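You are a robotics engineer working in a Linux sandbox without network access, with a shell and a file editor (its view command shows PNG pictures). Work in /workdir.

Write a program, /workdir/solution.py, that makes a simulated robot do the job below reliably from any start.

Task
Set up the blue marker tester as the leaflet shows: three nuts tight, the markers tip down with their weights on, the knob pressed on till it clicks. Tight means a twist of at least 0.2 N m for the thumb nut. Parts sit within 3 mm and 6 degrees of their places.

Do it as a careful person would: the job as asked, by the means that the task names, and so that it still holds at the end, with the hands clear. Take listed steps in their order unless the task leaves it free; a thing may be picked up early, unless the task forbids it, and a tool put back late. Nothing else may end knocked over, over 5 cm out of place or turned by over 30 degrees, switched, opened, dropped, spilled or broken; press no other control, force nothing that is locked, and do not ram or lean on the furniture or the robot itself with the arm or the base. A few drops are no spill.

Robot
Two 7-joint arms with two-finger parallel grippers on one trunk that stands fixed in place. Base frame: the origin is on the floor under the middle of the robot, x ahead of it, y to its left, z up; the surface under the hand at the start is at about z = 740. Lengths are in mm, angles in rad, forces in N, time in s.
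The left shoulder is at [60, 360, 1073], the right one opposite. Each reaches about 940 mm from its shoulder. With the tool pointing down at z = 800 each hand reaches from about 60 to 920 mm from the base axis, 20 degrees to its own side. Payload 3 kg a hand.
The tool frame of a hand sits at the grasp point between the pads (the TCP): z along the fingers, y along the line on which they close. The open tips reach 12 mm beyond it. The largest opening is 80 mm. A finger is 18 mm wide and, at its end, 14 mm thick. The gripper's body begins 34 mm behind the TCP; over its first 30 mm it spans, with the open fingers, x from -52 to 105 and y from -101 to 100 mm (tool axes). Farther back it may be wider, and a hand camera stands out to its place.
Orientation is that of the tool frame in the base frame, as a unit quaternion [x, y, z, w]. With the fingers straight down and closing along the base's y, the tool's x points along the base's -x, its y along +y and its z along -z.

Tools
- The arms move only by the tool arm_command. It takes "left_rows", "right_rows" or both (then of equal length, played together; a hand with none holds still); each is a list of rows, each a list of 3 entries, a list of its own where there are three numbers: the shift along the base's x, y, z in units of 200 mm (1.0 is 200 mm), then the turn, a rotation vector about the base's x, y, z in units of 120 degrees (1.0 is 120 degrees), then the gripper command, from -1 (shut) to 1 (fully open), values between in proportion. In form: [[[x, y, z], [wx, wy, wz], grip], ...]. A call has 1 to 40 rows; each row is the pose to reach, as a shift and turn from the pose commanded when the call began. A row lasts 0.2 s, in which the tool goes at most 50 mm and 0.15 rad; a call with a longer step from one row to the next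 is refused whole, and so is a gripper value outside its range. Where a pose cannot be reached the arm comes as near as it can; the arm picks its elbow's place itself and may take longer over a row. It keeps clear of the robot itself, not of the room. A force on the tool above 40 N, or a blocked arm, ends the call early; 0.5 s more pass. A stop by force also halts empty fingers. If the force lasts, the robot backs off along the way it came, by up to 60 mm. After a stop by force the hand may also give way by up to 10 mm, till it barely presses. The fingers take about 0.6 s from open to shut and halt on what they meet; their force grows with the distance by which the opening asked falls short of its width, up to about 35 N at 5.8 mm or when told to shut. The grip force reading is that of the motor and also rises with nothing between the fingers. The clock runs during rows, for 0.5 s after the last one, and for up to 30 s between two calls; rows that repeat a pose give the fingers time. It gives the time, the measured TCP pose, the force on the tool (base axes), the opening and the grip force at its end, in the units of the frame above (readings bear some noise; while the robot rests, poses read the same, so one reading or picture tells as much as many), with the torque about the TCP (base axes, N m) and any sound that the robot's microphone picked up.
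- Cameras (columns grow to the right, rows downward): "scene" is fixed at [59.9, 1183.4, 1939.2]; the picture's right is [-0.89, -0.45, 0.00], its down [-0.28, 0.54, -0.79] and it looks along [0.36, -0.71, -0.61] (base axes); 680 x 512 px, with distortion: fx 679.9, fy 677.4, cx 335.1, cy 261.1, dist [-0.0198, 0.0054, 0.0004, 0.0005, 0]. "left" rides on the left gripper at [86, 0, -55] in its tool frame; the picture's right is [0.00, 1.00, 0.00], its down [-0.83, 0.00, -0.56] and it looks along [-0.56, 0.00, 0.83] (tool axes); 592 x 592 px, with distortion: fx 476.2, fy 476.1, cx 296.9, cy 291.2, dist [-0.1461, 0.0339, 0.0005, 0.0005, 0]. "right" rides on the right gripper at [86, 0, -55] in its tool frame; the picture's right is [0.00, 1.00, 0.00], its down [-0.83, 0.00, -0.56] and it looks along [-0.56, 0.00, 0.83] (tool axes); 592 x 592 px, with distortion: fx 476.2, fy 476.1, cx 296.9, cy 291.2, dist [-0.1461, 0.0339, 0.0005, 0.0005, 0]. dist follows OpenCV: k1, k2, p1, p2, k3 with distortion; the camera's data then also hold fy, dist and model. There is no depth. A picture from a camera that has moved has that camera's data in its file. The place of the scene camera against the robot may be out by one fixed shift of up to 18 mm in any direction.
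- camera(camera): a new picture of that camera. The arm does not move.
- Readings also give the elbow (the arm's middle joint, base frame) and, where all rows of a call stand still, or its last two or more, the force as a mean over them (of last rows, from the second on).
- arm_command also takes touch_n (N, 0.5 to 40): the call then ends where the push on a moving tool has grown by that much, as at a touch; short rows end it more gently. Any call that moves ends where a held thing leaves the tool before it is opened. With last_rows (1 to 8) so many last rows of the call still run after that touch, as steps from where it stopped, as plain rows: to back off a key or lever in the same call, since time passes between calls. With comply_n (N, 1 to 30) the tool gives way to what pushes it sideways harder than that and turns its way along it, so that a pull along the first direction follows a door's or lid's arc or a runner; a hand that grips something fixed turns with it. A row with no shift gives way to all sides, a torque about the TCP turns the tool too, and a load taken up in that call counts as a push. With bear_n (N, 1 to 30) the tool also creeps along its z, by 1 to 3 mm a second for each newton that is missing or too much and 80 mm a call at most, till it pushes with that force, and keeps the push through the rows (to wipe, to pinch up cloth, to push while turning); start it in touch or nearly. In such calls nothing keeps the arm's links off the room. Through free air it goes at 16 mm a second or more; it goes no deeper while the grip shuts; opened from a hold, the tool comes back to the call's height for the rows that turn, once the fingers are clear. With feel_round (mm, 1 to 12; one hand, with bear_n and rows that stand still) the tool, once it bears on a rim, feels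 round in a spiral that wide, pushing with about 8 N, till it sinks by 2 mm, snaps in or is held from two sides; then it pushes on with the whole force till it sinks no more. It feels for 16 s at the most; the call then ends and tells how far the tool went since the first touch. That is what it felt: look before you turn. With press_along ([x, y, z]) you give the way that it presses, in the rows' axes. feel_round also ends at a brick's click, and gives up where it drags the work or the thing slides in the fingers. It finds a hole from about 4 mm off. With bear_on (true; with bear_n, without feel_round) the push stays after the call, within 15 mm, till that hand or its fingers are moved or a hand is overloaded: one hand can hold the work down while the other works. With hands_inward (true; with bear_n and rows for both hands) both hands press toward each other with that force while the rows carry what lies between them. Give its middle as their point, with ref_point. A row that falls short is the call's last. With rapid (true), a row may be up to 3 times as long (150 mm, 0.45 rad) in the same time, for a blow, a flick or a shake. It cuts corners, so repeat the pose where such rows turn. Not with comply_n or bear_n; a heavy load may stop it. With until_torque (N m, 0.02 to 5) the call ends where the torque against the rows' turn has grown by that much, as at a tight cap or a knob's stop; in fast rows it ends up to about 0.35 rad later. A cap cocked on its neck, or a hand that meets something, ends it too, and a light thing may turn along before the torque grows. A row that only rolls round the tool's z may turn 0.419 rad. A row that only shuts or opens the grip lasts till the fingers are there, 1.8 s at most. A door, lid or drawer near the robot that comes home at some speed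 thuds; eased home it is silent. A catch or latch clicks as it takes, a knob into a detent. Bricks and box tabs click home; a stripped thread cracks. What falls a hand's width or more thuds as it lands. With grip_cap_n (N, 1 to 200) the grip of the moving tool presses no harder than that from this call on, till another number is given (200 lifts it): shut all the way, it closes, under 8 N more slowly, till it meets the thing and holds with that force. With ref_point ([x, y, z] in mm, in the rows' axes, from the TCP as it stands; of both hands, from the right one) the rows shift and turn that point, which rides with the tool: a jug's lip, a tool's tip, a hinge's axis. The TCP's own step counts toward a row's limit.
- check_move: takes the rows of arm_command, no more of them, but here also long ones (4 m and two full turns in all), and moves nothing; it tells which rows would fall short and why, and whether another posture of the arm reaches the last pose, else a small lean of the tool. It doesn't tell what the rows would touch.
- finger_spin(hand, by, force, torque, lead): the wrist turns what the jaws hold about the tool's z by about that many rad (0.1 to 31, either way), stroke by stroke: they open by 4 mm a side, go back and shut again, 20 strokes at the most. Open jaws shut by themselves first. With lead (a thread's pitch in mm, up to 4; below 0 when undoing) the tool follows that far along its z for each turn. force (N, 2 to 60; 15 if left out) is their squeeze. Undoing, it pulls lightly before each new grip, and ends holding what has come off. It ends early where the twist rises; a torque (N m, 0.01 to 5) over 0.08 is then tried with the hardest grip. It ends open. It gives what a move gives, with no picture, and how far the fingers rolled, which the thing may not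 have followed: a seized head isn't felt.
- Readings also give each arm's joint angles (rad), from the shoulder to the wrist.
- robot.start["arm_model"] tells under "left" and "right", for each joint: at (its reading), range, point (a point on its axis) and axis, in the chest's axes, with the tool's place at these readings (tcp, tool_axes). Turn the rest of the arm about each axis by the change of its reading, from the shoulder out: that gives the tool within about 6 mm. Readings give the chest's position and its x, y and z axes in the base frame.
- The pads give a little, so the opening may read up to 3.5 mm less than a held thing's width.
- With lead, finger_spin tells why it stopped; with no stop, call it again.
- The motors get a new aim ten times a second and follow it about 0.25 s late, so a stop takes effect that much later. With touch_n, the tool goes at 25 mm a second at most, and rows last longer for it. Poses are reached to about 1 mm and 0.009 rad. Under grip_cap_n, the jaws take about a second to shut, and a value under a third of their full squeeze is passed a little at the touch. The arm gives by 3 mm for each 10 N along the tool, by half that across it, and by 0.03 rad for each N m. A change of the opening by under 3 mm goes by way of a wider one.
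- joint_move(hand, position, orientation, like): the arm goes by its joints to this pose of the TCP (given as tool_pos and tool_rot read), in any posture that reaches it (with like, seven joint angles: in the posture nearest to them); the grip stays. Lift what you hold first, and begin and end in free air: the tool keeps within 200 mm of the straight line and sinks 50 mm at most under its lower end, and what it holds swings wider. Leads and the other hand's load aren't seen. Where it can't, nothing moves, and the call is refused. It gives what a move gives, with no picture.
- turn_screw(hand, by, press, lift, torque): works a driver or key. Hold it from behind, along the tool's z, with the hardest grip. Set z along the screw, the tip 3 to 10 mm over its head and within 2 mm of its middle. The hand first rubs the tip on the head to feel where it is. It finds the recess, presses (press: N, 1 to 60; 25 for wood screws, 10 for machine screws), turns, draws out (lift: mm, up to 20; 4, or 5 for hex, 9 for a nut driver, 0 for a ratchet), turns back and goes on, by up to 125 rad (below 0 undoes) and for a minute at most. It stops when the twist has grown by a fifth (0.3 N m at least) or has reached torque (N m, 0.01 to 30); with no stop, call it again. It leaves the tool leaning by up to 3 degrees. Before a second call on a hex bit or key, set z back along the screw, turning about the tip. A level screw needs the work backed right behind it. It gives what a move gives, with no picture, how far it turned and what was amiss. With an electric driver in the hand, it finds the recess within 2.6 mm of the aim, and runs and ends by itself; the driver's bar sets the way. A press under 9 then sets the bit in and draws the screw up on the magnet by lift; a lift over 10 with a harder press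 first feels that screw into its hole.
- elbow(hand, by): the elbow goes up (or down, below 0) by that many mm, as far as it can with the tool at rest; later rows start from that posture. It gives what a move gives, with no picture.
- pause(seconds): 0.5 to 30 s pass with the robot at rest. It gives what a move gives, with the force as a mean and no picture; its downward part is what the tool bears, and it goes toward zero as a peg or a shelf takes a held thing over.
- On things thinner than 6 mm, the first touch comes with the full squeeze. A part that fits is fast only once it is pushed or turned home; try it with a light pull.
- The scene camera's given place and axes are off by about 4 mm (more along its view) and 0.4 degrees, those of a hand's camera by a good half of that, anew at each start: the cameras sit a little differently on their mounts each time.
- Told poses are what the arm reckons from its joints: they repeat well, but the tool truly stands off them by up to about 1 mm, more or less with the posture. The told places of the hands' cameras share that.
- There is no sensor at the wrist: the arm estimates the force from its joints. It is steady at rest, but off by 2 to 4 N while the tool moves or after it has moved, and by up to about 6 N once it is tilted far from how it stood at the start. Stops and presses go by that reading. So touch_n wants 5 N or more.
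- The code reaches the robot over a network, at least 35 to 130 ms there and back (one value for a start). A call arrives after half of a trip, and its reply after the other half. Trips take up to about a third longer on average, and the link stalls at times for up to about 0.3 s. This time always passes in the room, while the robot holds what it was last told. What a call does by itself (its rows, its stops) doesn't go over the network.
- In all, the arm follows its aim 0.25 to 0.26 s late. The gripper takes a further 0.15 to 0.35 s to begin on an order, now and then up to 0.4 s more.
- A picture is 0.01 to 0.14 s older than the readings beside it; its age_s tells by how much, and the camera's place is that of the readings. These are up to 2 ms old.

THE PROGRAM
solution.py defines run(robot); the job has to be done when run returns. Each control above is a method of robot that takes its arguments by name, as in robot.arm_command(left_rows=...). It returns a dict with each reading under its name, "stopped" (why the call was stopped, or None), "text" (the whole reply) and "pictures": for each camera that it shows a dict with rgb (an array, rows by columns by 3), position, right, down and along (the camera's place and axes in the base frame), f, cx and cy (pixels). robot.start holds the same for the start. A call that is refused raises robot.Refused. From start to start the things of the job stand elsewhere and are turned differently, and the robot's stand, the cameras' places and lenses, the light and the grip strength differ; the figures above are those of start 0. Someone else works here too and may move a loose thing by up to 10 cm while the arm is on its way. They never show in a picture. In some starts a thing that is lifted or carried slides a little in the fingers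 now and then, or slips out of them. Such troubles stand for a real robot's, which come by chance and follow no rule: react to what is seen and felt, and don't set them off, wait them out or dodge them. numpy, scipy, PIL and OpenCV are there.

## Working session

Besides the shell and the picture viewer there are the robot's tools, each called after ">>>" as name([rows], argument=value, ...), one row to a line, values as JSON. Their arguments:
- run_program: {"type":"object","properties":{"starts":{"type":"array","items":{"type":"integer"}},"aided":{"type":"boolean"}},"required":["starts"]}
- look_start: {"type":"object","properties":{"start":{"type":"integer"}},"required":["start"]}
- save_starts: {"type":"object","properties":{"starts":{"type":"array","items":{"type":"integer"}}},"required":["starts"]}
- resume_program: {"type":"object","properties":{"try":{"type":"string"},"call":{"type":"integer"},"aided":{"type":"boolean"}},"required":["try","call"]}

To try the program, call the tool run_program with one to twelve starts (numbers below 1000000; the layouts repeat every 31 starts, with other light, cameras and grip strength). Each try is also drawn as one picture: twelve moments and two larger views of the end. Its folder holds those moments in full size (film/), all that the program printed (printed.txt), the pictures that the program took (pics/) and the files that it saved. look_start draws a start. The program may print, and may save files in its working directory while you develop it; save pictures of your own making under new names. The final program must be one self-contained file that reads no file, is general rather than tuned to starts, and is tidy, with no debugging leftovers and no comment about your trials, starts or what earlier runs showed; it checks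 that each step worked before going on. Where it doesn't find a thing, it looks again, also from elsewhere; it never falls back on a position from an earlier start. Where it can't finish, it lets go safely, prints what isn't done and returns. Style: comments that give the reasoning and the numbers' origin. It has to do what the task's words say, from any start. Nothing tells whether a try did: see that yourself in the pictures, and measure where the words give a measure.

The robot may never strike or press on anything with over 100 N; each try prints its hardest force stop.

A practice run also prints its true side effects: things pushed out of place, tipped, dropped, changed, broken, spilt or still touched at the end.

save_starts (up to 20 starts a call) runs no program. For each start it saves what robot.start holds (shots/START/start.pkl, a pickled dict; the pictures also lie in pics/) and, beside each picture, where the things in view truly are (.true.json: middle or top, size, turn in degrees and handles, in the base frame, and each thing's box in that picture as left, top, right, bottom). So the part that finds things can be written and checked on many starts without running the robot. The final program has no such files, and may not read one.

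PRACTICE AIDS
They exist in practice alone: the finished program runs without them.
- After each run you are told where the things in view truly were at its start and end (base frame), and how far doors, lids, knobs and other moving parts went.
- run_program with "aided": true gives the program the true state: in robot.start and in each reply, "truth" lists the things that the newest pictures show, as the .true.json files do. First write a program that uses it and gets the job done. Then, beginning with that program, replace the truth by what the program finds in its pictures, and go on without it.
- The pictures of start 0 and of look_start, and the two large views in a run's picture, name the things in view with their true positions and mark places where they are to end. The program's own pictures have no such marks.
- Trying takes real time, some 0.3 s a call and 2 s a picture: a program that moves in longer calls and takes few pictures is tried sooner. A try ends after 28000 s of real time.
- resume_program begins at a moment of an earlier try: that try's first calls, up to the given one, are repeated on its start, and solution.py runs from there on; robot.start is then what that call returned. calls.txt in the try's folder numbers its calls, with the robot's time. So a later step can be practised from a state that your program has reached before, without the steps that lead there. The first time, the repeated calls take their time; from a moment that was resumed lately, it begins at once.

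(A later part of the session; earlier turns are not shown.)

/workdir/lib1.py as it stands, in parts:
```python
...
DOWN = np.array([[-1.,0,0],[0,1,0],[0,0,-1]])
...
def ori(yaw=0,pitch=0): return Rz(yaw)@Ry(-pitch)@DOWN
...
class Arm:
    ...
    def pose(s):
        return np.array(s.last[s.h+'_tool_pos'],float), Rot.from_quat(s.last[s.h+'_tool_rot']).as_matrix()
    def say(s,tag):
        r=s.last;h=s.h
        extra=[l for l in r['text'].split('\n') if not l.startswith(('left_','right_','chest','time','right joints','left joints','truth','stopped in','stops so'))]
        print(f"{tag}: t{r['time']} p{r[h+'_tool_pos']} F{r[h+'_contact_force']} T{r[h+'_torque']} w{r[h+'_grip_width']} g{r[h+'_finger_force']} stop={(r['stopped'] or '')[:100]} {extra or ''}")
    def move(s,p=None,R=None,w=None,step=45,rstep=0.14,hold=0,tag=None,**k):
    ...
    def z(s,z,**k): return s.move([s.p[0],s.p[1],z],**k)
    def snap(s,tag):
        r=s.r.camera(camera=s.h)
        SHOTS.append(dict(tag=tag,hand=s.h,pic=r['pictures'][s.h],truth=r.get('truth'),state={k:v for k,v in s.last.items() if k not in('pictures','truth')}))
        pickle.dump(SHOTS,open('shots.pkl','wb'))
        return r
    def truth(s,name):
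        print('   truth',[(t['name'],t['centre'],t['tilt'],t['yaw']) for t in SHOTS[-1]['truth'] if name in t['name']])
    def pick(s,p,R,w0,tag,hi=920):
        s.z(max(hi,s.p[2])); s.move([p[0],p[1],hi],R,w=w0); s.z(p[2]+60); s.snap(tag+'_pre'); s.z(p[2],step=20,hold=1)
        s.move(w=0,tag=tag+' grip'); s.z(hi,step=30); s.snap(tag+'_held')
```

>>> run_program(starts=[14], aided=true)

```text
start 14: the program ran to its end; ended at 71 s after 43 calls; force stops 0; side effects: none; picture: runs/009_start14/film.png
truly, at the start (base frame, mm): thrust ring middle [559.0, -66.0, 745.0], turned 13.0 degrees; test disc middle [701.0, -414.0, 750.0], turned -97.0 degrees; pillar middle [720.0, 66.0, 785.0], turned -90.0 degrees; pillar middle [720.0, 20.0, 785.0], turned -90.0 degrees; bridge bar middle [568.0, -204.0, 745.0], turned -88.0 degrees; guide bush middle [874.0, 50.0, 755.0], turned -175.0 degrees; test marker middle [770.0, 18.0, 820.0], turned -90.0 degrees; load weight middle [491.0, 12.0, 754.0], turned 147.0 degrees; guide bush middle [509.0, -237.0, 755.0], turned 135.0 degrees; test marker middle [770.0, -28.0, 820.0], turned -90.0 degrees; load weight middle [601.0, -163.0, 753.0], turned -96.0 degrees; guide bush middle [620.0, 152.0, 755.0], turned 28.0 degrees; test marker middle [768.0, 66.0, 820.0], turned -90.0 degrees; load weight middle [876.0, 121.0, 754.0], turned -3.0 degrees; thumb nut middle [507.0, -124.0, 747.0], turned 164.0 degrees; thumb nut middle [513.0, -323.0, 747.0], turned 135.0 degrees
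truly, at the end (base frame, mm): thrust ring middle [700.0, -190.0, 785.0], turned 13.0 degrees; test disc middle [700.0, -190.0, 800.0], turned -96.0 degrees; pillar middle [720.0, 66.0, 785.0], turned -90.0 degrees; pillar middle [720.0, 20.0, 785.0], turned -90.0 degrees; bridge bar middle [568.0, -204.0, 745.0], turned -88.0 degrees; guide bush middle [874.0, 50.0, 755.0], turned -175.0 degrees; test marker middle [770.0, 18.0, 820.0], turned -90.0 degrees; load weight middle [491.0, 12.0, 754.0], turned 147.0 degrees; guide bush middle [509.0, -237.0, 755.0], turned 135.0 degrees; test marker middle [770.0, -28.0, 820.0], turned -90.0 degrees; load weight middle [601.0, -163.0, 753.0], turned -96.0 degrees; guide bush middle [620.0, 152.0, 755.0], turned 28.0 degrees; test marker middle [768.0, 66.0, 820.0], turned -90.0 degrees; load weight middle [876.0, 121.0, 754.0], turned -3.0 degrees; thumb nut middle [507.0, -124.0, 747.0], turned 164.0 degrees; thumb nut middle [700.0, -190.0, 825.0], turned 144.0 degrees
ring grip: t11.3 p[558.8, -66.0, 752.3] F[-0.7, 1.7, -0.6] T[-0.43, -0.21, -0.03] w26.5 g32.0 stop= 
   truth [('thrust ring', [700.0, -191.0, 831.0], 0, 13.0)]
touch: t19.2 p[700.4, -190.0, 793.1] F[-0.4, 1.2, -0.3] T[-0.27, -0.13, 0.16] w26.5 g32.2 stop= 
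   truth [('thrust ring', [700.0, -190.0, 785.0], 0, 13.0)]
disc grip: t29.1 p[701.1, -414.0, 758.6] F[-0.3, 2.1, 2.7] T[-0.18, -0.23, -0.02] w30.9 g31.6 stop= 
touch: t36.8 p[700.0, -189.9, 808.5] F[0.4, 0.4, -1.4] T[-0.03, -0.14, 0.07] w30.9 g31.9 stop=stopped in row 10 (right hand): the force on the tool changed by as much as was asked; the commanded 
   truth [('test disc', [700.0, -190.0, 800.0], 0, -96.0)]
nut grip: t47.5 p[512.9, -323.0, 753.0] F[0.5, -0.3, 0.8] T[-0.03, 0.03, -0.08] w25.8 g31.8 stop= 
touch: t55.2 p[700.0, -190.0, 830.6] F[0.1, 1.9, -0.3] T[-0.22, -0.09, 0.09] w25.8 g31.9 stop=stopped in row 5 (right hand): the force on the tool changed by as much as was asked; the commanded  
spin: t71.3 p[699.2, -190.3, 831.2] F[0.3, 1.3, 0.2] T[-0.13, -0.06, -0.05] w40.5 g0.0 stop=the twist at the wrist rose to the torque asked for ['fingers rolled: 1.344', 'strokes: 2', 'stopped: the twist at the wrist rose to the torque asked for']
   yaw [-0.7  0.7 35.9]
   truth [('thumb nut', [507.0, -124.0, 747.0], 0, 164.0), ('thumb nut', [700.0, -190.0, 825.0], 0, 144.0)]
```

```bash
cd /workdir; tail -8 runs/009_start14/calls.txt
```

```text
36 47.5 s arm_command
37 49.3 s arm_command
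38 49.4 s camera
39 52.5 s arm_command
40 53.5 s arm_command
41 55.2 s arm_command
42 71.3 s finger_spin
43 71.4 s camera
```

```bash
cd /workdir; cat lib1.py > solution.py; cat >> solution.py <<'E'
def yaw(A): return np.degrees(Rot.from_matrix(A.pose()[1]@DOWN.T).as_rotvec())[2].round(1)
def run(robot):
    A=Arm(robot,'right'); A.p[:2]=700,-190; A.R=ori(90); A.w=0
    pitch=1.25
    r=A.move(A.p-[0,0,pitch/8],ori(50),rstep=0.3,until_torque=0.25,tag='first')
    for k in range(28):
        A.move(w=36); A.move(R=ori(130),rstep=0.4); A.move(w=0)
        r=A.move(A.p-[0,0,pitch*80/360],ori(50),rstep=0.3,until_torque=0.25,tag=f's{k}')
        if k%4==0 or r['stopped']: A.snap('spin');A.truth('nut')
        if r['stopped']: print(yaw(A)); break
E

```

```text
(no output)
```

>>> resume_program(try="009_start14", call=41, aided=true)

```text
start 14: the program ran to its end; ended at 211 s after 117 calls; force stops 0; side effects: tester nut is still touched; picture: runs/010_start14/film.png
truly, at the start (base frame, mm): thrust ring middle [559.0, -66.0, 745.0], turned 13.0 degrees; test disc middle [701.0, -414.0, 750.0], turned -97.0 degrees; pillar middle [720.0, 66.0, 785.0], turned -90.0 degrees; pillar middle [720.0, 20.0, 785.0], turned -90.0 degrees; bridge bar middle [568.0, -204.0, 745.0], turned -88.0 degrees; guide bush middle [874.0, 50.0, 755.0], turned -175.0 degrees; test marker middle [770.0, 18.0, 820.0], turned -90.0 degrees; load weight middle [491.0, 12.0, 754.0], turned 147.0 degrees; guide bush middle [509.0, -237.0, 755.0], turned 135.0 degrees; test marker middle [770.0, -28.0, 820.0], turned -90.0 degrees; load weight middle [601.0, -163.0, 753.0], turned -96.0 degrees; guide bush middle [620.0, 152.0, 755.0], turned 28.0 degrees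; test marker middle [768.0, 66.0, 820.0], turned -90.0 degrees; load weight middle [876.0, 121.0, 754.0], turned -3.0 degrees; thumb nut middle [507.0, -124.0, 747.0], turned 164.0 degrees; thumb nut middle [513.0, -323.0, 747.0], turned 135.0 degrees
truly, at the end (base frame, mm): thrust ring middle [700.0, -190.0, 785.0], turned 13.0 degrees; test disc middle [700.0, -190.0, 800.0], turned -101.0 degrees; pillar middle [720.0, 66.0, 785.0], turned -90.0 degrees; pillar middle [720.0, 20.0, 785.0], turned -90.0 degrees; bridge bar middle [568.0, -204.0, 745.0], turned -88.0 degrees; guide bush middle [874.0, 50.0, 755.0], turned -175.0 degrees; test marker middle [770.0, 18.0, 820.0], turned -90.0 degrees; load weight middle [491.0, 12.0, 754.0], turned 147.0 degrees; guide bush middle [509.0, -237.0, 755.0], turned 135.0 degrees; test marker middle [770.0, -28.0, 820.0], turned -90.0 degrees; load weight middle [601.0, -163.0, 753.0], turned -96.0 degrees; guide bush middle [620.0, 152.0, 755.0], turned 28.0 degrees; test marker middle [768.0, 66.0, 820.0], turned -90.0 degrees; load weight middle [876.0, 121.0, 754.0], turned -3.0 degrees; thumb nut middle [507.0, -124.0, 747.0], turned 164.0 degrees; thumb nut middle [700.0, -190.0, 817.0], turned -162.0 degrees
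 -0.04] w25.2 g31.8 stop= 
   truth [('thumb nut', [507.0, -124.0, 747.0], 0, 164.0), ('thumb nut', [700.0, -190.0, 822.0], 0, -167.0)]
s9: t112.4 p[700.0, -190.2, 827.2] F[-1.6, 0.9, 0.7] T[-0.16, -0.24, -0.05] w25.8 g32.2 stop= 
s10: t118.1 p[699.8, -190.3, 826.7] F[-1.4, 0.9, 1.3] T[-0.1, -0.2, -0.06] w26.2 g32.1 stop= 
s11: t123.6 p[699.8, -190.5, 826.2] F[-0.5, 1.2, 0.8] T[-0.19, -0.11, -0.04] w26.2 g31.7 stop= 
s12: t129.2 p[699.9, -190.1, 826.0] F[-0.5, 1.1, 1.4] T[-0.06, -0.11, 0.04] w25.5 g32.1 stop= 
   truth [('thumb nut', [507.0, -124.0, 747.0], 0, 164.0), ('thumb nut', [700.0, -190.0, 821.0], 0, -128.0)]
s13: t135.3 p[700.0, -189.9, 825.8] F[-0.6, 1.3, -0.9] T[-0.2, -0.25, -0.06] w25.8 g31.9 stop= 
s14: t140.8 p[699.6, -190.3, 825.3] F[-0.7, 0.3, -0.3] T[-0.05, -0.21, 0.05] w26.2 g31.5 stop= 
s15: t146.7 p[699.9, -190.3, 825.5] F[0.8, 2.7, 0.1] T[-0.31, 0.12, 0.03] w26.2 g31.9 stop= 
s16: t152.1 p[699.8, -190.3, 824.9] F[-1.6, 1.6, -0.7] T[-0.19, -0.22, 0.1] w25.8 g31.8 stop= 
   truth [('thumb nut', [507.0, -124.0, 747.0], 0, 164.0), ('thumb nut', [700.0, -190.0, 820.0], 0, -88.0)]
s17: t157.9 p[700.3, -189.8, 824.8] F[-0.5, 1.2, 1.0] T[-0.24, -0.25, -0.12] w25.2 g31.9 stop= 
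s18: t163.9 p[700.0, -190.2, 824.5] F[-1.6, 1.5, 1.2] T[-0.14, -0.13, -0.11] w25.8 g32.3 stop= 
s19: t170.2 p[699.8, -190.3, 823.8] F[0.3, 0.9, -0.4] T[-0.03, -0.05, 0.02] w26.2 g31.7 stop= 
s20: t175.8 p[699.9, -190.0, 823.5] F[-1.0, 1.2, -0.6] T[-0.13, -0.2, 0.01] w26.2 g32.0 stop= 
   truth [('thumb nut', [507.0, -124.0, 747.0], 0, 164.0), ('thumb nut', [700.0, -190.0, 819.0], 0, -47.0)]
s21: t181.9 p[700.3, -190.0, 823.9] F[-0.1, 1.5, -0.2] T[-0.07, -0.27, -0.02] w25.5 g31.9 stop= 
s22: t187.5 p[699.7, -190.8, 823.6] F[-2.2, 1.9, -1.4] T[-0.32, -0.14, -0.09] w25.2 g31.6 stop= 
s23: t193.1 p[699.9, -190.2, 823.2] F[-0.3, 0.4, -0.5] T[-0.06, -0.01, 0.04] w25.8 g32.4 stop= 
s24: t198.6 p[700.1, -189.9, 822.1] F[-1.1, 1.8, 0.0] T[-0.28, -0.3, -0.07] w26.5 g31.8 stop= 
   truth [('thumb nut', [507.0, -124.0, 747.0], 0, 164.0), ('thumb nut', [700.0, -190.0, 818.0], 0, -3.0)]
s25: t204.7 p[700.5, -189.6, 822.5] F[2.5, 4.5, -0.7] T[-0.17, -0.15, -0.14] w26.2 g31.5 stop= 
s26: t210.7 p[700.1, -189.9, 822.2] F[-0.2, 0.3, -1.0] T[0.0, -0.18, -0.13] w25.5 g31.9 stop=stopped in row 5 (right hand): the torque grew by the amount asked; the commanded pose is now the me 
   truth [('thumb nut', [507.0, -124.0, 747.0], 0, 164.0), ('thumb nut', [700.0, -190.0, 817.0], 0, -162.0)]
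54.1
```

```bash
cd /workdir; cat lib1.py > solution.py; cat >> solution.py <<'E'
def yaw(A): return np.degrees(Rot.from_matrix(A.pose()[1]@DOWN.T).as_rotvec())[2].round(1)
def spin(A,tag,**k):
    A.last=A.r.finger_spin(hand=A.h,**k); A.say(tag); A.p,A.R=A.pose(); A.w=A.last[A.h+'_grip_width']; print(yaw(A))
def run(robot):
    A=Arm(robot,'right'); A.p[:2]=700,-190; A.R=ori(54); A.w=0
    A.move(w=36); A.move(R=ori(130),rstep=0.4); A.move(w=0)
    for y in (127,124,121,118,115,110,105,100,90,80):
        r=A.move(R=ori(y),hold=2); t=A.snap('x')['truth']
        print(y,yaw(A),r['right_torque'][2],r['right_grip_width'],[x['yaw'] for x in t if 'nut' in x['name'] and x['centre'][2]>800],[l for l in r['text'].split('\n') if 'heard' in l])
    A.move(w=45); A.z(920)
    for y0,y1 in ((20,-278),(66,-102)):
        A.pick([720,y0,808],ori(0),30,'pillar',hi=960)
        A.move([742,y1,960],ori(0)); A.z(871+58+5); A.snap('pillar_hover'); A.truth('pillar')
        A.z(836,step=4,touch_n=7,tag='touch')
        A.move(w=30); A.z(920); A.snap('pillar_after');A.truth('pillar')
    A.pick([568,-204,752.5],ori(92),44,'bar',hi=920)
    A.move([742,-190,920],ori(90)); A.z(871+12.5+5); A.snap('bar_hover'); A.truth('bar')
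    A.z(860,step=4,touch_n=7,tag='touch')
    A.move(w=50); A.z(920); A.snap('bar_after');A.truth('bar')
    A.pick([507,-124,753],ori(0),45,'nut')
    A.move([742,-278,920],ori(0)); A.z(871+13+5)
    A.z(865,step=3,touch_n=6,tag='touch')
    spin(A,'spin',by=31,lead=1.25,torque=0.35); A.snap('nut_spin');A.truth('nut')
    spin(A,'spin',by=31,lead=1.25,torque=0.35); A.snap('nut_spin');A.truth('nut')
E

```

```text
(no output)
```

>>> resume_program(try="010_start14", call=117, aided=true)

```text
start 14: the program ran to its end; ended at 378 s after 85 calls; force stops 6, the hardest at 44 N; side effects: none; picture: runs/011_start14/film.png
truly, at the start (base frame, mm): thrust ring middle [559.0, -66.0, 745.0], turned 13.0 degrees; test disc middle [701.0, -414.0, 750.0], turned -97.0 degrees; pillar middle [720.0, 66.0, 785.0], turned -90.0 degrees; pillar middle [720.0, 20.0, 785.0], turned -90.0 degrees; bridge bar middle [568.0, -204.0, 745.0], turned -88.0 degrees; guide bush middle [874.0, 50.0, 755.0], turned -175.0 degrees; test marker middle [770.0, 18.0, 820.0], turned -90.0 degrees; load weight middle [491.0, 12.0, 754.0], turned 147.0 degrees; guide bush middle [509.0, -237.0, 755.0], turned 135.0 degrees; test marker middle [770.0, -28.0, 820.0], turned -90.0 degrees; load weight middle [601.0, -163.0, 753.0], turned -96.0 degrees; guide bush middle [620.0, 152.0, 755.0], turned 28.0 degrees; test marker middle [768.0, 66.0, 820.0], turned -90.0 degrees; load weight middle [876.0, 121.0, 754.0], turned -3.0 degrees; thumb nut middle [507.0, -124.0, 747.0], turned 164.0 degrees; thumb nut middle [513.0, -323.0, 747.0], turned 135.0 degrees
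truly, at the end (base frame, mm): test disc middle [700.0, -190.0, 800.0], turned -96.0 degrees; pillar middle [720.0, 66.0, 785.0], turned -90.0 degrees; pillar middle [720.0, 20.0, 785.0], turned -90.0 degrees; bridge bar middle [568.0, -203.0, 745.0], turned -85.0 degrees; guide bush middle [874.0, 50.0, 755.0], turned -175.0 degrees; test marker middle [772.0, 20.0, 820.0], turned -90.0 degrees; load weight middle [491.0, 12.0, 754.0], turned 147.0 degrees; guide bush middle [509.0, -237.0, 755.0], turned 135.0 degrees; test marker middle [770.0, -28.0, 820.0], turned -90.0 degrees; load weight middle [602.0, -163.0, 753.0], turned -92.0 degrees; guide bush middle [620.0, 152.0, 755.0], turned 28.0 degrees; test marker middle [772.0, 66.0, 820.0], turned -90.0 degrees; load weight middle [876.0, 121.0, 754.0], turned -3.0 degrees; thumb nut middle [742.0, -278.0, 868.0], turned 59.0 degrees; thumb nut middle [700.0, -190.0, 820.0], turned -170.0 degrees; thumb nut middle [749.0, 181.0, 747.0], turned -52.0 degrees
 785.0], 0, -90.0)]
STOP: t202.6 p[728.3, 72.5, 837.5] F[0.0, 0.5, 4.2] T[-0.35, -0.25, 0.0] w29.9 g0.0 stop=stopped in row 4 (right hand): the force on the tool passed its limit at 44 N (the readings are from 
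pillar grip: t203.8 p[728.9, 71.1, 837.9] F[-1.0, 1.8, 3.5] T[-0.54, -0.27, -0.04] w0.0 g24.8 stop= 
   truth [('pillar', [720.0, 66.0, 785.0], 0, -90.0), ('pillar', [720.0, 20.0, 785.0], 0, -90.0)]
touch: t212.6 p[742.3, -103.6, 882.3] F[-0.3, 2.0, 0.8] T[-0.2, -0.28, 0.06] w0.0 g25.1 stop=stopped in row 16 (right hand): the force on the tool changed by as much as was asked; the commanded 
   truth [('pillar', [720.0, 66.0, 785.0], 0, -90.0), ('pillar', [720.0, 20.0, 785.0], 0, -90.0)]
STOP: t221.7 p[568.8, -203.2, 759.7] F[-1.2, 1.1, 0.5] T[-0.18, -0.3, 0.03] w43.9 g0.0 stop=stopped in row 4 (right hand): the force on the tool passed its limit at 40 N (the readings are from 
bar grip: t223.5 p[568.8, -203.0, 759.8] F[0.1, 0.6, 2.1] T[0.08, -0.21, 0.0] w35.7 g31.8 stop= 
STOP: t225.7 p[568.8, -202.7, 920.0] F[-0.3, 1.3, -0.6] T[-0.21, -0.1, -0.04] w0.0 g25.4 stop=stopped in row 6 (right hand): the held thing left the tool; the commanded pose is now the measured  
   truth [('bridge bar', [568.0, -203.0, 745.0], 0, -85.0)]
touch: t230.6 p[741.7, -189.8, 859.7] F[-1.6, 1.7, -0.3] T[-0.19, -0.22, 0.11] w0.0 g25.1 stop= 
   truth [('bridge bar', [568.0, -203.0, 745.0], 0, -85.0)]
STOP: t239.9 p[506.2, -124.3, 753.1] F[-3.2, 0.4, -1.0] T[-0.07, -0.48, -0.02] w44.5 g0.0 stop=stopped in row 4 (right hand): the force on the tool passed its limit at 40 N (the readings are from 
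nut grip: t241.1 p[506.8, -124.3, 752.5] F[0.5, 1.6, 0.6] T[-0.22, 0.06, -0.05] w26.2 g32.1 stop= 
touch: t247.7 p[742.4, -278.1, 879.9] F[-1.1, 2.0, 1.4] T[-0.21, -0.4, 0.09] w26.2 g31.6 stop=stopped in row 5 (right hand): the force on the tool changed by as much as was asked; the commanded  
spin: t312.4 p[742.0, -278.5, 877.2] F[-1.2, 2.7, -0.2] T[-0.39, -0.17, 0.07] w41.5 g0.0 stop= ['fingers rolled: 17.802', 'strokes: 7']
-120.7
   truth [('thumb nut', [742.0, -278.0, 871.0], 0, -134.0), ('thumb nut', [700.0, -190.0, 820.0], 0, -170.0), ('thumb nut', [749.0, 181.0, 747.0], 0, -52.0)]
spin: t377.5 p[741.4, -277.2, 874.6] F[-1.3, -0.2, -0.3] T[-0.05, -0.3, -0.11] w41.5 g0.0 stop= ['fingers rolled: 15.708', 'strokes: 6']
-121.0
   truth [('thumb nut', [742.0, -278.0, 868.0], 0, 59.0), ('thumb nut', [700.0, -190.0, 820.0], 0, -170.0), ('thumb nut', [749.0, 181.0, 747.0], 0, -52.0)]
```

```bash
cd /workdir; head -16 runs/011_start14/printed.txt | cut -c1-230; tail -4 runs/011_start14/calls.txt
```

```text
STOP: t157.1 p[704.7, -196.3, 827.8] F[0.1, 1.8, 0.9] T[-0.21, -0.04, 0.08] w35.7 g0.1 stop=stopped in row 4 (right hand): the force on the tool passed its limit at 40 N (the readings are from 
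STOP: t158.3 p[706.8, -192.8, 828.2] F[2.7, 3.2, 0.7] T[0.52, -0.47, 0.12] w25.8 g32.0 stop=stopped in row 1 (right hand): the force on the tool passed its limit at 40 N (the readings are from 
127 126.5 -0.05 25.8 [-117.0] []
124 123.7 0.03 25.8 [-119.0] []
121 120.8 0.03 25.8 [-124.0] []
118 117.6 0.06 25.5 [-128.0] []
115 114.5 0.06 25.5 [-132.0] []
110 109.8 0.14 25.5 [-137.0] []
105 104.6 0.17 25.2 [-142.0] []
100 100.1 0.15 25.2 [-147.0] []
90 90.0 0.08 25.2 [-158.0] []
80 79.8 0.13 25.2 [-170.0] []
STOP: t183.1 p[727.7, 23.2, 837.2] F[0.2, 2.6, 3.3] T[-0.53, -0.28, 0.02] w30.3 g0.1 stop=stopped in row 4 (right hand): the force on the tool passed its limit at 42 N (the readings are from 
pillar grip: t184.8 p[727.7, 23.6, 837.8] F[-0.7, 0.5, 2.8] T[-0.19, -0.27, 0.05] w0.0 g23.5 stop= 
   truth [('pillar', [720.0, 66.0, 785.0], 0, -90.0), ('pillar', [720.0, 20.0, 785.0], 0, -90.0)]
touch: t193.5 p[742.1, -278.6, 882.5] F[1.5, 0.8, 0.4] T[-0.13, 0.1, 0.12] w0.0 g24.2 stop=stopped in row 16 (right hand): the force on the tool changed by as much as was asked; the commanded 
199 312.4 s finger_spin
200 312.5 s camera
201 377.5 s finger_spin
202 377.6 s camera
```

```bash
cd /workdir
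python3 -c "
import pickle,numpy as np
from scipy.spatial.transform import Rotation as Rot
np.set_printoptions(precision=2,suppress=True,linewidth=200)
for i in range(0,31,3):
    s=pickle.load(open(f'shots/{i}/start.pkl','rb'))
    for h in ('left','right'):
        p=s['pictures'][h];R=Rot.from_quat(s[h+'_tool_rot']).as_matrix()
        print(i,h[0],R.T@(p['position']-s[h+'_tool_pos']),R.T@p['along'],R.T@p['right'],p['f'],p['cx'],p['cy'],p['dist'][:2],p['rgb'].shape[:2],s[h+'_tool_pos'],s['arm_model'][h]['point'][0],s['chest position'][2])
"
```

```text
0 l [ 86.4  -1.1 -54.4] [-0.56  0.    0.83] [ 0.  1. -0.] 476.2 296.9 291.2 [-0.15  0.03] (592, 592) [469.5, 244.9, 1063.1] [60.0, 360.0, 0.0] 1072.8
0 r [ 86.    -0.27 -55.7 ] [-0.56  0.    0.83] [ 0.  1. -0.] 476.2 296.9 291.2 [-0.15  0.03] (592, 592) [529.8, -257.3, 1060.2] [60.0, -360.0, 0.0] 1072.8
3 l [ 84.19   0.59 -54.57] [-0.56  0.    0.83] [ 0.  1. -0.] 476.2 296.9 291.2 [-0.15  0.03] (592, 592) [472.5, 245.1, 1076.0] [60.0, 360.0, 0.0] 1073.0
3 r [ 85.2  -0.1 -56. ] [-0.56  0.    0.83] [ 0.  1. -0.] 476.2 296.9 291.2 [-0.15  0.03] (592, 592) [510.5, -146.1, 1036.4] [60.0, -360.0, 0.0] 1073.0
6 l [ 86.9   -0.03 -54.5 ] [-0.56 -0.    0.83] [0. 1. 0.] 476.2 296.9 291.2 [-0.15  0.03] (592, 592) [602.5, 201.6, 1141.2] [60.0, 360.0, 0.0] 1073.2
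6 r [ 86.31  -0.17 -55.53] [-0.56  0.    0.83] [0. 1. 0.] 476.2 296.9 291.2 [-0.15  0.03] (592, 592) [600.2, -262.1, 1095.6] [60.0, -360.0, 0.0] 1073.2
9 l [ 84.7   0.5 -54.3] [-0.56 -0.    0.83] [-0.  1.  0.] 476.2 296.9 291.2 [-0.15  0.03] (592, 592) [598.7, 136.6, 1110.8] [60.0, 360.0, 0.0] 1073.0
9 r [ 85.   -0.1 -55.7] [-0.56  0.    0.83] [ 0.  1. -0.] 476.2 296.9 291.2 [-0.15  0.03] (592, 592) [613.1, -318.2, 1076.8] [60.0, -360.0, 0.0] 1073.0
12 l [ 86.21  -0.94 -54.83] [-0.56 -0.    0.83] [-0.  1. -0.] 476.2 296.9 291.2 [-0.15  0.03] (592, 592) [562.9, 245.6, 1036.8] [60.0, 360.0, 0.0] 1073.0
12 r [ 86.11  -0.2  -55.13] [-0.56 -0.    0.83] [-0.  1.  0.] 476.2 296.9 291.2 [-0.15  0.03] (592, 592) [540.1, -159.0, 1055.1] [60.0, -360.0, 0.0] 1073.0
15 l [ 86.1    1.19 -54.6 ] [-0.56  0.    0.83] [ 0.  1. -0.] 476.2 296.9 291.2 [-0.15  0.03] (592, 592) [536.2, 230.7, 1120.8] [60.0, 360.0, 0.0] 1073.0
15 r [ 86.    0.6 -55.8] [-0.56  0.    0.83] [0. 1. 0.] 476.2 296.9 291.2 [-0.15  0.03] (592, 592) [483.5, -176.8, 1054.3] [60.0, -360.0, 0.0] 1073.0
18 l [ 84.6  -0.4 -54.5] [-0.56  0.    0.83] [0. 1. 0.] 476.2 296.9 291.2 [-0.15  0.03] (592, 592) [479.1, 209.5, 1038.0] [60.0, 360.0, 0.0] 1073.1
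18 r [ 85.3   -0.37 -55.3 ] [-0.56  0.    0.83] [-0.  1. -0.] 476.2 296.9 291.2 [-0.15  0.03] (592, 592) [580.5, -158.8, 1121.6] [60.0, -360.0, 0.0] 1073.1
21 l [ 84.69   0.9  -54.57] [-0.56 -0.    0.83] [-0.  1.  0.] 476.2 296.9 291.2 [-0.15  0.03] (592, 592) [637.4, 129.5, 1125.8] [60.0, 360.0, 0.0] 1073.1
21 r [ 85.51  -0.08 -55.33] [-0.56  0.    0.83] [-0.  1. -0.] 476.2 296.9 291.2 [-0.15  0.03] (592, 592) [564.6, -388.4, 1091.9] [60.0, -360.0, 0.0] 1073.1
24 l [ 86.3   -0.23 -54.5 ] [-0.56  0.    0.83] [-0.  1. -0.] 476.2 296.9 291.2 [-0.15  0.03] (592, 592) [479.8, 274.5, 1074.8] [60.0, 360.0, 0.0] 1072.7
24 r [ 86.    -0.03 -55.3 ] [-0.56  0.    0.83] [-0.  1. -0.] 476.2 296.9 291.2 [-0.15  0.03] (592, 592) [475.8, -228.2, 1068.0] [60.0, -360.0, 0.0] 1072.7
27 l [ 84.91  -0.64 -54.43] [-0.56  0.    0.83] [ 0.  1. -0.] 476.2 296.9 291.2 [-0.15  0.03] (592, 592) [564.9, 341.8, 1043.4] [60.0, 360.0, 0.0] 1073.0
27 r [ 85.5  -0.6 -55.4] [-0.56  0.    0.83] [0. 1. 0.] 476.2 296.9 291.2 [-0.15  0.03] (592, 592) [595.4, -188.1, 1037.4] [60.0, -360.0, 0.0] 1073.0
30 l [ 84.6    0.93 -54.4 ] [-0.56 -0.    0.83] [-0.  1.  0.] 476.2 296.9 291.2 [-0.15  0.03] (592, 592) [428.2, 560.9, 1061.8] [60.0, 360.0, 0.0] 1073.0
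30 r [ 84.98   0.24 -55.54] [-0.56 -0.    0.83] [-0.  1.  0.] 476.2 296.9 291.2 [-0.15  0.03] (592, 592) [441.3, -392.2, 1132.8] [60.0, -360.0, 0.0] 1073.0
```

```bash
cd /workdir; python3 -c "
import pickle,numpy as np
from scipy.spatial.transform import Rotation as Rot
np.set_printoptions(precision=2,suppress=True,linewidth=200)
S=pickle.load(open('runs/006_start0/geo.pkl','rb'))
N=np.array([[0,1,0],[-0.8277,0,-0.5612],[-0.5612,0,0.8277]])
for s in S[:18]:
    h=s['hand'];p=s['pic'];st=s['state'];R=Rot.from_quat(st[h+'_tool_rot']).as_matrix()
    C=np.array([p['right'],p['down'],p['along']])@R
    print(h[0],R.T@(p['position']-st[h+'_tool_pos']),np.degrees(Rot.from_matrix(C.T@N).as_rotvec()),st[h+'_tool_pos'],st[h+'_tool_rot'],p['age_s'])
S=pickle.load(open('runs/008_start14/shots.pkl','rb'))
for s in S[:12]:
    h=s['hand'];p=s['pic'];st=s['state'];R=Rot.from_quat(st[h+'_tool_rot']).as_matrix()
    C=np.array([p['right'],p['down'],p['along']])@R
    print(h[0],R.T@(p['position']-st[h+'_tool_pos']),np.degrees(Rot.from_matrix(C.T@N).as_rotvec()),st[h+'_tool_pos'],st[h+'_tool_rot'],p['age_s'])
"
```

```text
l [ 85.18  -0.77 -53.81] [ 0.01 -0.02 -0.02] [479.9, 135.8, 1099.9] [0.624, 0.625, -0.332, 0.331] 0.027
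l [ 85.13  -0.77 -53.73] [-0.   -0.   -0.06] [479.8, 135.9, 1099.9] [0.624, 0.625, -0.332, 0.331] 0.048
l [ 85.32  -0.65 -53.72] [ 0.06 -0.13 -0.02] [479.7, 36.2, 1039.7] [0.625, 0.624, -0.333, 0.332] 0.019
r [ 85.74   0.59 -55.65] [-0.04 -0.16 -0.04] [479.4, -100.6, 999.8] [0.707, -0.707, 0.001, -0.003] 0.048
l [ 85.35  -0.65 -53.22] [-0.   -0.11 -0.03] [480.6, 36.5, 1039.6] [0.625, 0.624, -0.333, 0.332] 0.029
l [ 85.35  -0.65 -53.22] [-0.01 -0.11 -0.03] [480.6, 36.6, 1039.6] [0.625, 0.624, -0.333, 0.332] 0.041
r [ 85.8   -0.66 -56.04] [-0.03 -0.05  0.02] [690.8, -40.7, 985.1] [0.341, 0.94, 0.001, 0.0] 0.028
r [ 86.09   0.01 -55.57] [0.01 0.   0.06] [673.7, -89.7, 985.5] [0.0, 1.0, 0.001, 0.001] 0.046
r [ 85.98   0.24 -55.59] [-0.08 -0.01  0.09] [691.0, -139.3, 985.4] [-0.341, 0.94, -0.004, 0.002] 0.035
r [ 86.38  -0.3  -54.95] [-0.03  0.06 -0.14] [739.2, -108.7, 974.9] [-0.131, 0.977, 0.002, -0.166] 0.04
r [ 85.67  -0.25 -55.76] [ 0.03 -0.03 -0.07] [583.0, -90.5, 939.9] [0.003, 0.976, -0.001, 0.216] 0.028
r [ 85.4   -0.12 -56.08] [ 0.   -0.03 -0.08] [588.8, -179.0, 811.9] [-0.002, 0.984, 0.0, 0.175] 0.05
r [ 86.52  -0.15 -55.81] [-0.08 -0.03 -0.04] [630.6, -179.2, 835.9] [-0.003, 0.985, 0.0, -0.175] 0.041
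r [ 86.07   0.58 -55.51] [-0.14 -0.19  0.07] [609.6, -182.5, 816.8] [-0.572, 0.819, 0.025, 0.033] 0.042
r [ 85.66  -0.14 -55.83] [-0.05  0.03  0.09] [533.3, -91.0, 819.7] [-0.003, 0.985, 0.0, 0.174] 0.032
r [ 86.51   0.14 -55.5 ] [-0.03 -0.15 -0.03] [574.4, -91.1, 843.7] [0.0, 0.985, 0.001, -0.175] 0.034
r [ 85.65   0.2  -55.81] [-0.06 -0.01  0.03] [553.0, -94.4, 824.3] [-0.573, 0.818, 0.026, 0.04] 0.045
r [ 85.26  -0.44 -55.58] [ 0.02  0.05 -0.01] [486.0, -23.3, 819.5] [0.0, 0.985, 0.002, 0.173] 0.044
r [ 85.8   0.  -55.8] [ 0.03 -0.09  0.04] [565.1, -408.6, 813.3] [0.0, 1.0, 0.0, 0.0] 0.023
r [ 85.71   0.3  -56.13] [ 0.01 -0.21  0.06] [565.0, -408.9, 919.5] [0.0, 1.0, 0.0, -0.001] 0.037
r [ 85.59   0.37 -55.27] [ 0.04 -0.03  0.12] [642.3, -271.8, 805.5] [-0.001, 1.0, 0.0, 0.001] 0.025
r [ 85.5    0.38 -55.75] [ 0.02 -0.11  0.07] [642.2, -272.1, 792.3] [-0.012, 1.0, 0.002, 0.002] 0.027
r [ 85.09   0.1  -55.52] [ 0.    0.02 -0.  ] [642.1, -272.0, 920.2] [-0.011, 1.0, 0.002, 0.003] 0.051
r [ 85.79   0.44 -55.07] [ 0.05 -0.08  0.01] [559.6, -66.6, 812.7] [0.001, 1.0, 0.001, 0.001] 0.051
r [ 85.29   0.79 -55.67] [ 0.04 -0.04  0.09] [559.3, -65.8, 920.1] [-0.001, 1.0, 0.002, 0.001] 0.032
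r [ 85.36   0.1  -55.86] [ 0.1  -0.    0.03] [700.5, -189.4, 833.6] [-0.706, 0.708, -0.002, 0.0] 0.04
r [ 85.16   0.   -55.56] [ 0.09 -0.01  0.04] [700.2, -189.7, 832.3] [-0.706, 0.708, -0.002, 0.0] 0.024
r [ 85.16   0.2  -56.06] [ 0.09 -0.02  0.06] [700.5, -189.6, 919.7] [-0.706, 0.708, -0.002, 0.0] 0.033
r [ 85.2    0.12 -55.8 ] [ 0.14 -0.09 -0.04] [701.2, -413.6, 816.1] [-0.706, 0.708, 0.001, -0.001] 0.025
r [ 85.     0.02 -55.6 ] [ 0.14 -0.08  0.05] [701.0, -414.1, 929.5] [-0.706, 0.708, 0.001, -0.001] 0.053
```

```bash
cd /workdir; cat > collect.py <<'E'
import numpy as np, pickle
from scipy.spatial.transform import Rotation as Rot
DOWN = np.diag([-1.,1,-1])
SIDE={'left':1,'right':-1}
SH={h:np.array([60.,360*s,1073]) for h,s in SIDE.items()}
def rv(v): return Rot.from_rotvec(v).as_matrix()
def ori(yaw=0,pitch=0): return rv([0,0,np.radians(yaw)])@rv([0,-np.radians(pitch),0])@DOWN
CAM_P=np.array([86.,0,-55]); AL=np.array([-0.5613,0,0.8277])
def az(h,p): return np.arctan2(p[1]-SH[h][1],p[0]-SH[h][0])
def split(h,p,R):
    z=R[:,2]; ax=np.cross([0,0,-1],z); s=np.linalg.norm(ax)
    lean=ax/max(s,1e-9)*np.arctan2(s,-z[2]); F=rv(-lean)@R@DOWN
    mid=az(h,p)-SIDE[h]*np.pi/4
    return lean,mid+(np.arctan2(F[1,0],F[0,0])-mid+np.pi)%(2*np.pi)-np.pi
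def reach(h,p,R):
    q=p-207*R[:,2]; d=SH[h]-q; v=d-(d@R[:,2])*R[:,2]; v/=np.linalg.norm(v)
    return np.linalg.norm(q+88*v-SH[h])
def run(robot):
    st=robot.start; last=[st]
    cur={h:(np.array(st[h+'_tool_pos']),Rot.from_quat(st[h+'_tool_rot']).as_matrix()) for h in SIDE}
    out=[]
    def go(tg):
        n=1;info={}
        for h,(p,R) in tg.items():
            l0,y0=split(h,*cur[h]); l1,y1=split(h,p,R); info[h]=(l0,y0,l1,y1)
            n=max(n,int(np.ceil(np.linalg.norm(p-cur[h][0])/46)),int(np.ceil((np.linalg.norm(l1-l0)+abs(y1-y0))/0.14)))
        paths={h:[(cur[h][0]+(tg[h][0]-cur[h][0])*t,rv(l0+(l1-l0)*t)@rv([0,0,y0+(y1-y0)*t])@DOWN) for t in list(np.arange(1,n+1)/n)+[1]] for h,(l0,y0,l1,y1) in info.items()}
        for i in range(0,n+1,40):
            k={h+'_rows':[[((p-cur[h][0])/200).tolist(),(Rot.from_matrix(R@cur[h][1].T).as_rotvec()/np.radians(120)).tolist(),1] for p,R in paths[h][i:i+40]] for h in paths}
            r=robot.arm_command(**k); last[0]=r
            for h in paths: cur[h]=paths[h][i:i+40][-1]
            if r['stopped'] or 'out of reach' in r['text']:
                print([l[:150] for l in r['text'].split('\n') if 'reach' in l or 'stopped' in l][:1])
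                for h in paths: cur[h]=(np.array(r[h+'_tool_pos']),Rot.from_quat(r[h+'_tool_rot']).as_matrix())
                return
    def snap(h,tag):
        r=robot.camera(camera=h)
        out.append(dict(tag=tag,hand=h,pic=r['pictures'][h],truth=r.get('truth'),state={k:v for k,v in last[0].items() if k not in('pictures','truth')}))
    def cam(h,c,yaw,pitch):
        R=ori(yaw,pitch); c=np.array(c,float)
        while reach(h,c-R@CAM_P,R)>705: c[0]-=5
        return c-R@CAM_P,R
    pil=min((t['centre'] for t in st['truth'] if t['name']=='pillar'),key=lambda c:c[1])
    T=np.array([pil[0]-20,pil[1]-210,1140.])
    for (lx,ly),(rx,ry),yaw,pitch in [((-270,400),(-270,20),0,-18),((-270,200),(-270,-200),0,-18),((-90,170),(-70,-220),0,-15),((-70,400),(-90,20),0,-15),((110,380),(110,20),180,-34),((110,170),(110,-190),180,-34)]:
        go({'left':cam('left',T+[lx,ly,0],yaw,pitch),'right':cam('right',T+[rx,ry,0],yaw,pitch)})
        snap('left','survey'); snap('right','survey')
    th={}
    for s in out+[dict(truth=st['truth'])]:
        for t in s['truth']: th[tuple(t['centre'])]=t
    parts=[t for t in th.values() if t['name'] in('thrust ring','thumb nut','guide bush','load weight','speed knob')]
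    odd=[t for t in parts if t['tilt']>2 or t['foot_top_z'][0]>745 or t['centre'][0]>780]
    for h in ('left','right'):
        o='left' if h=='right' else 'right'
        go({o:(np.array([420,450.*SIDE[o],1100]),ori(0,0))})
        for yaw,pitch in ((180,-34),(0,-5)):
            for t in sorted(odd,key=lambda t:t['centre'][1]):
                c=np.array(t['centre'])
                if (c[1]>0)!=(h=='left'): continue
                R=ori(yaw+np.degrees(az(h,c))*0.7,pitch)
                d=240
                while (c-d*(R@AL)-R@CAM_P)[2]<935: d+=5
                p=c-d*(R@AL)-R@CAM_P
                while reach(h,p,R)>705: p[0]-=5
                go({h:(p,R)}); snap(h,'close')
    pickle.dump(out,open('data.pkl','wb'))
E
cp collect.py solution.py
```

```text
(no output)
```

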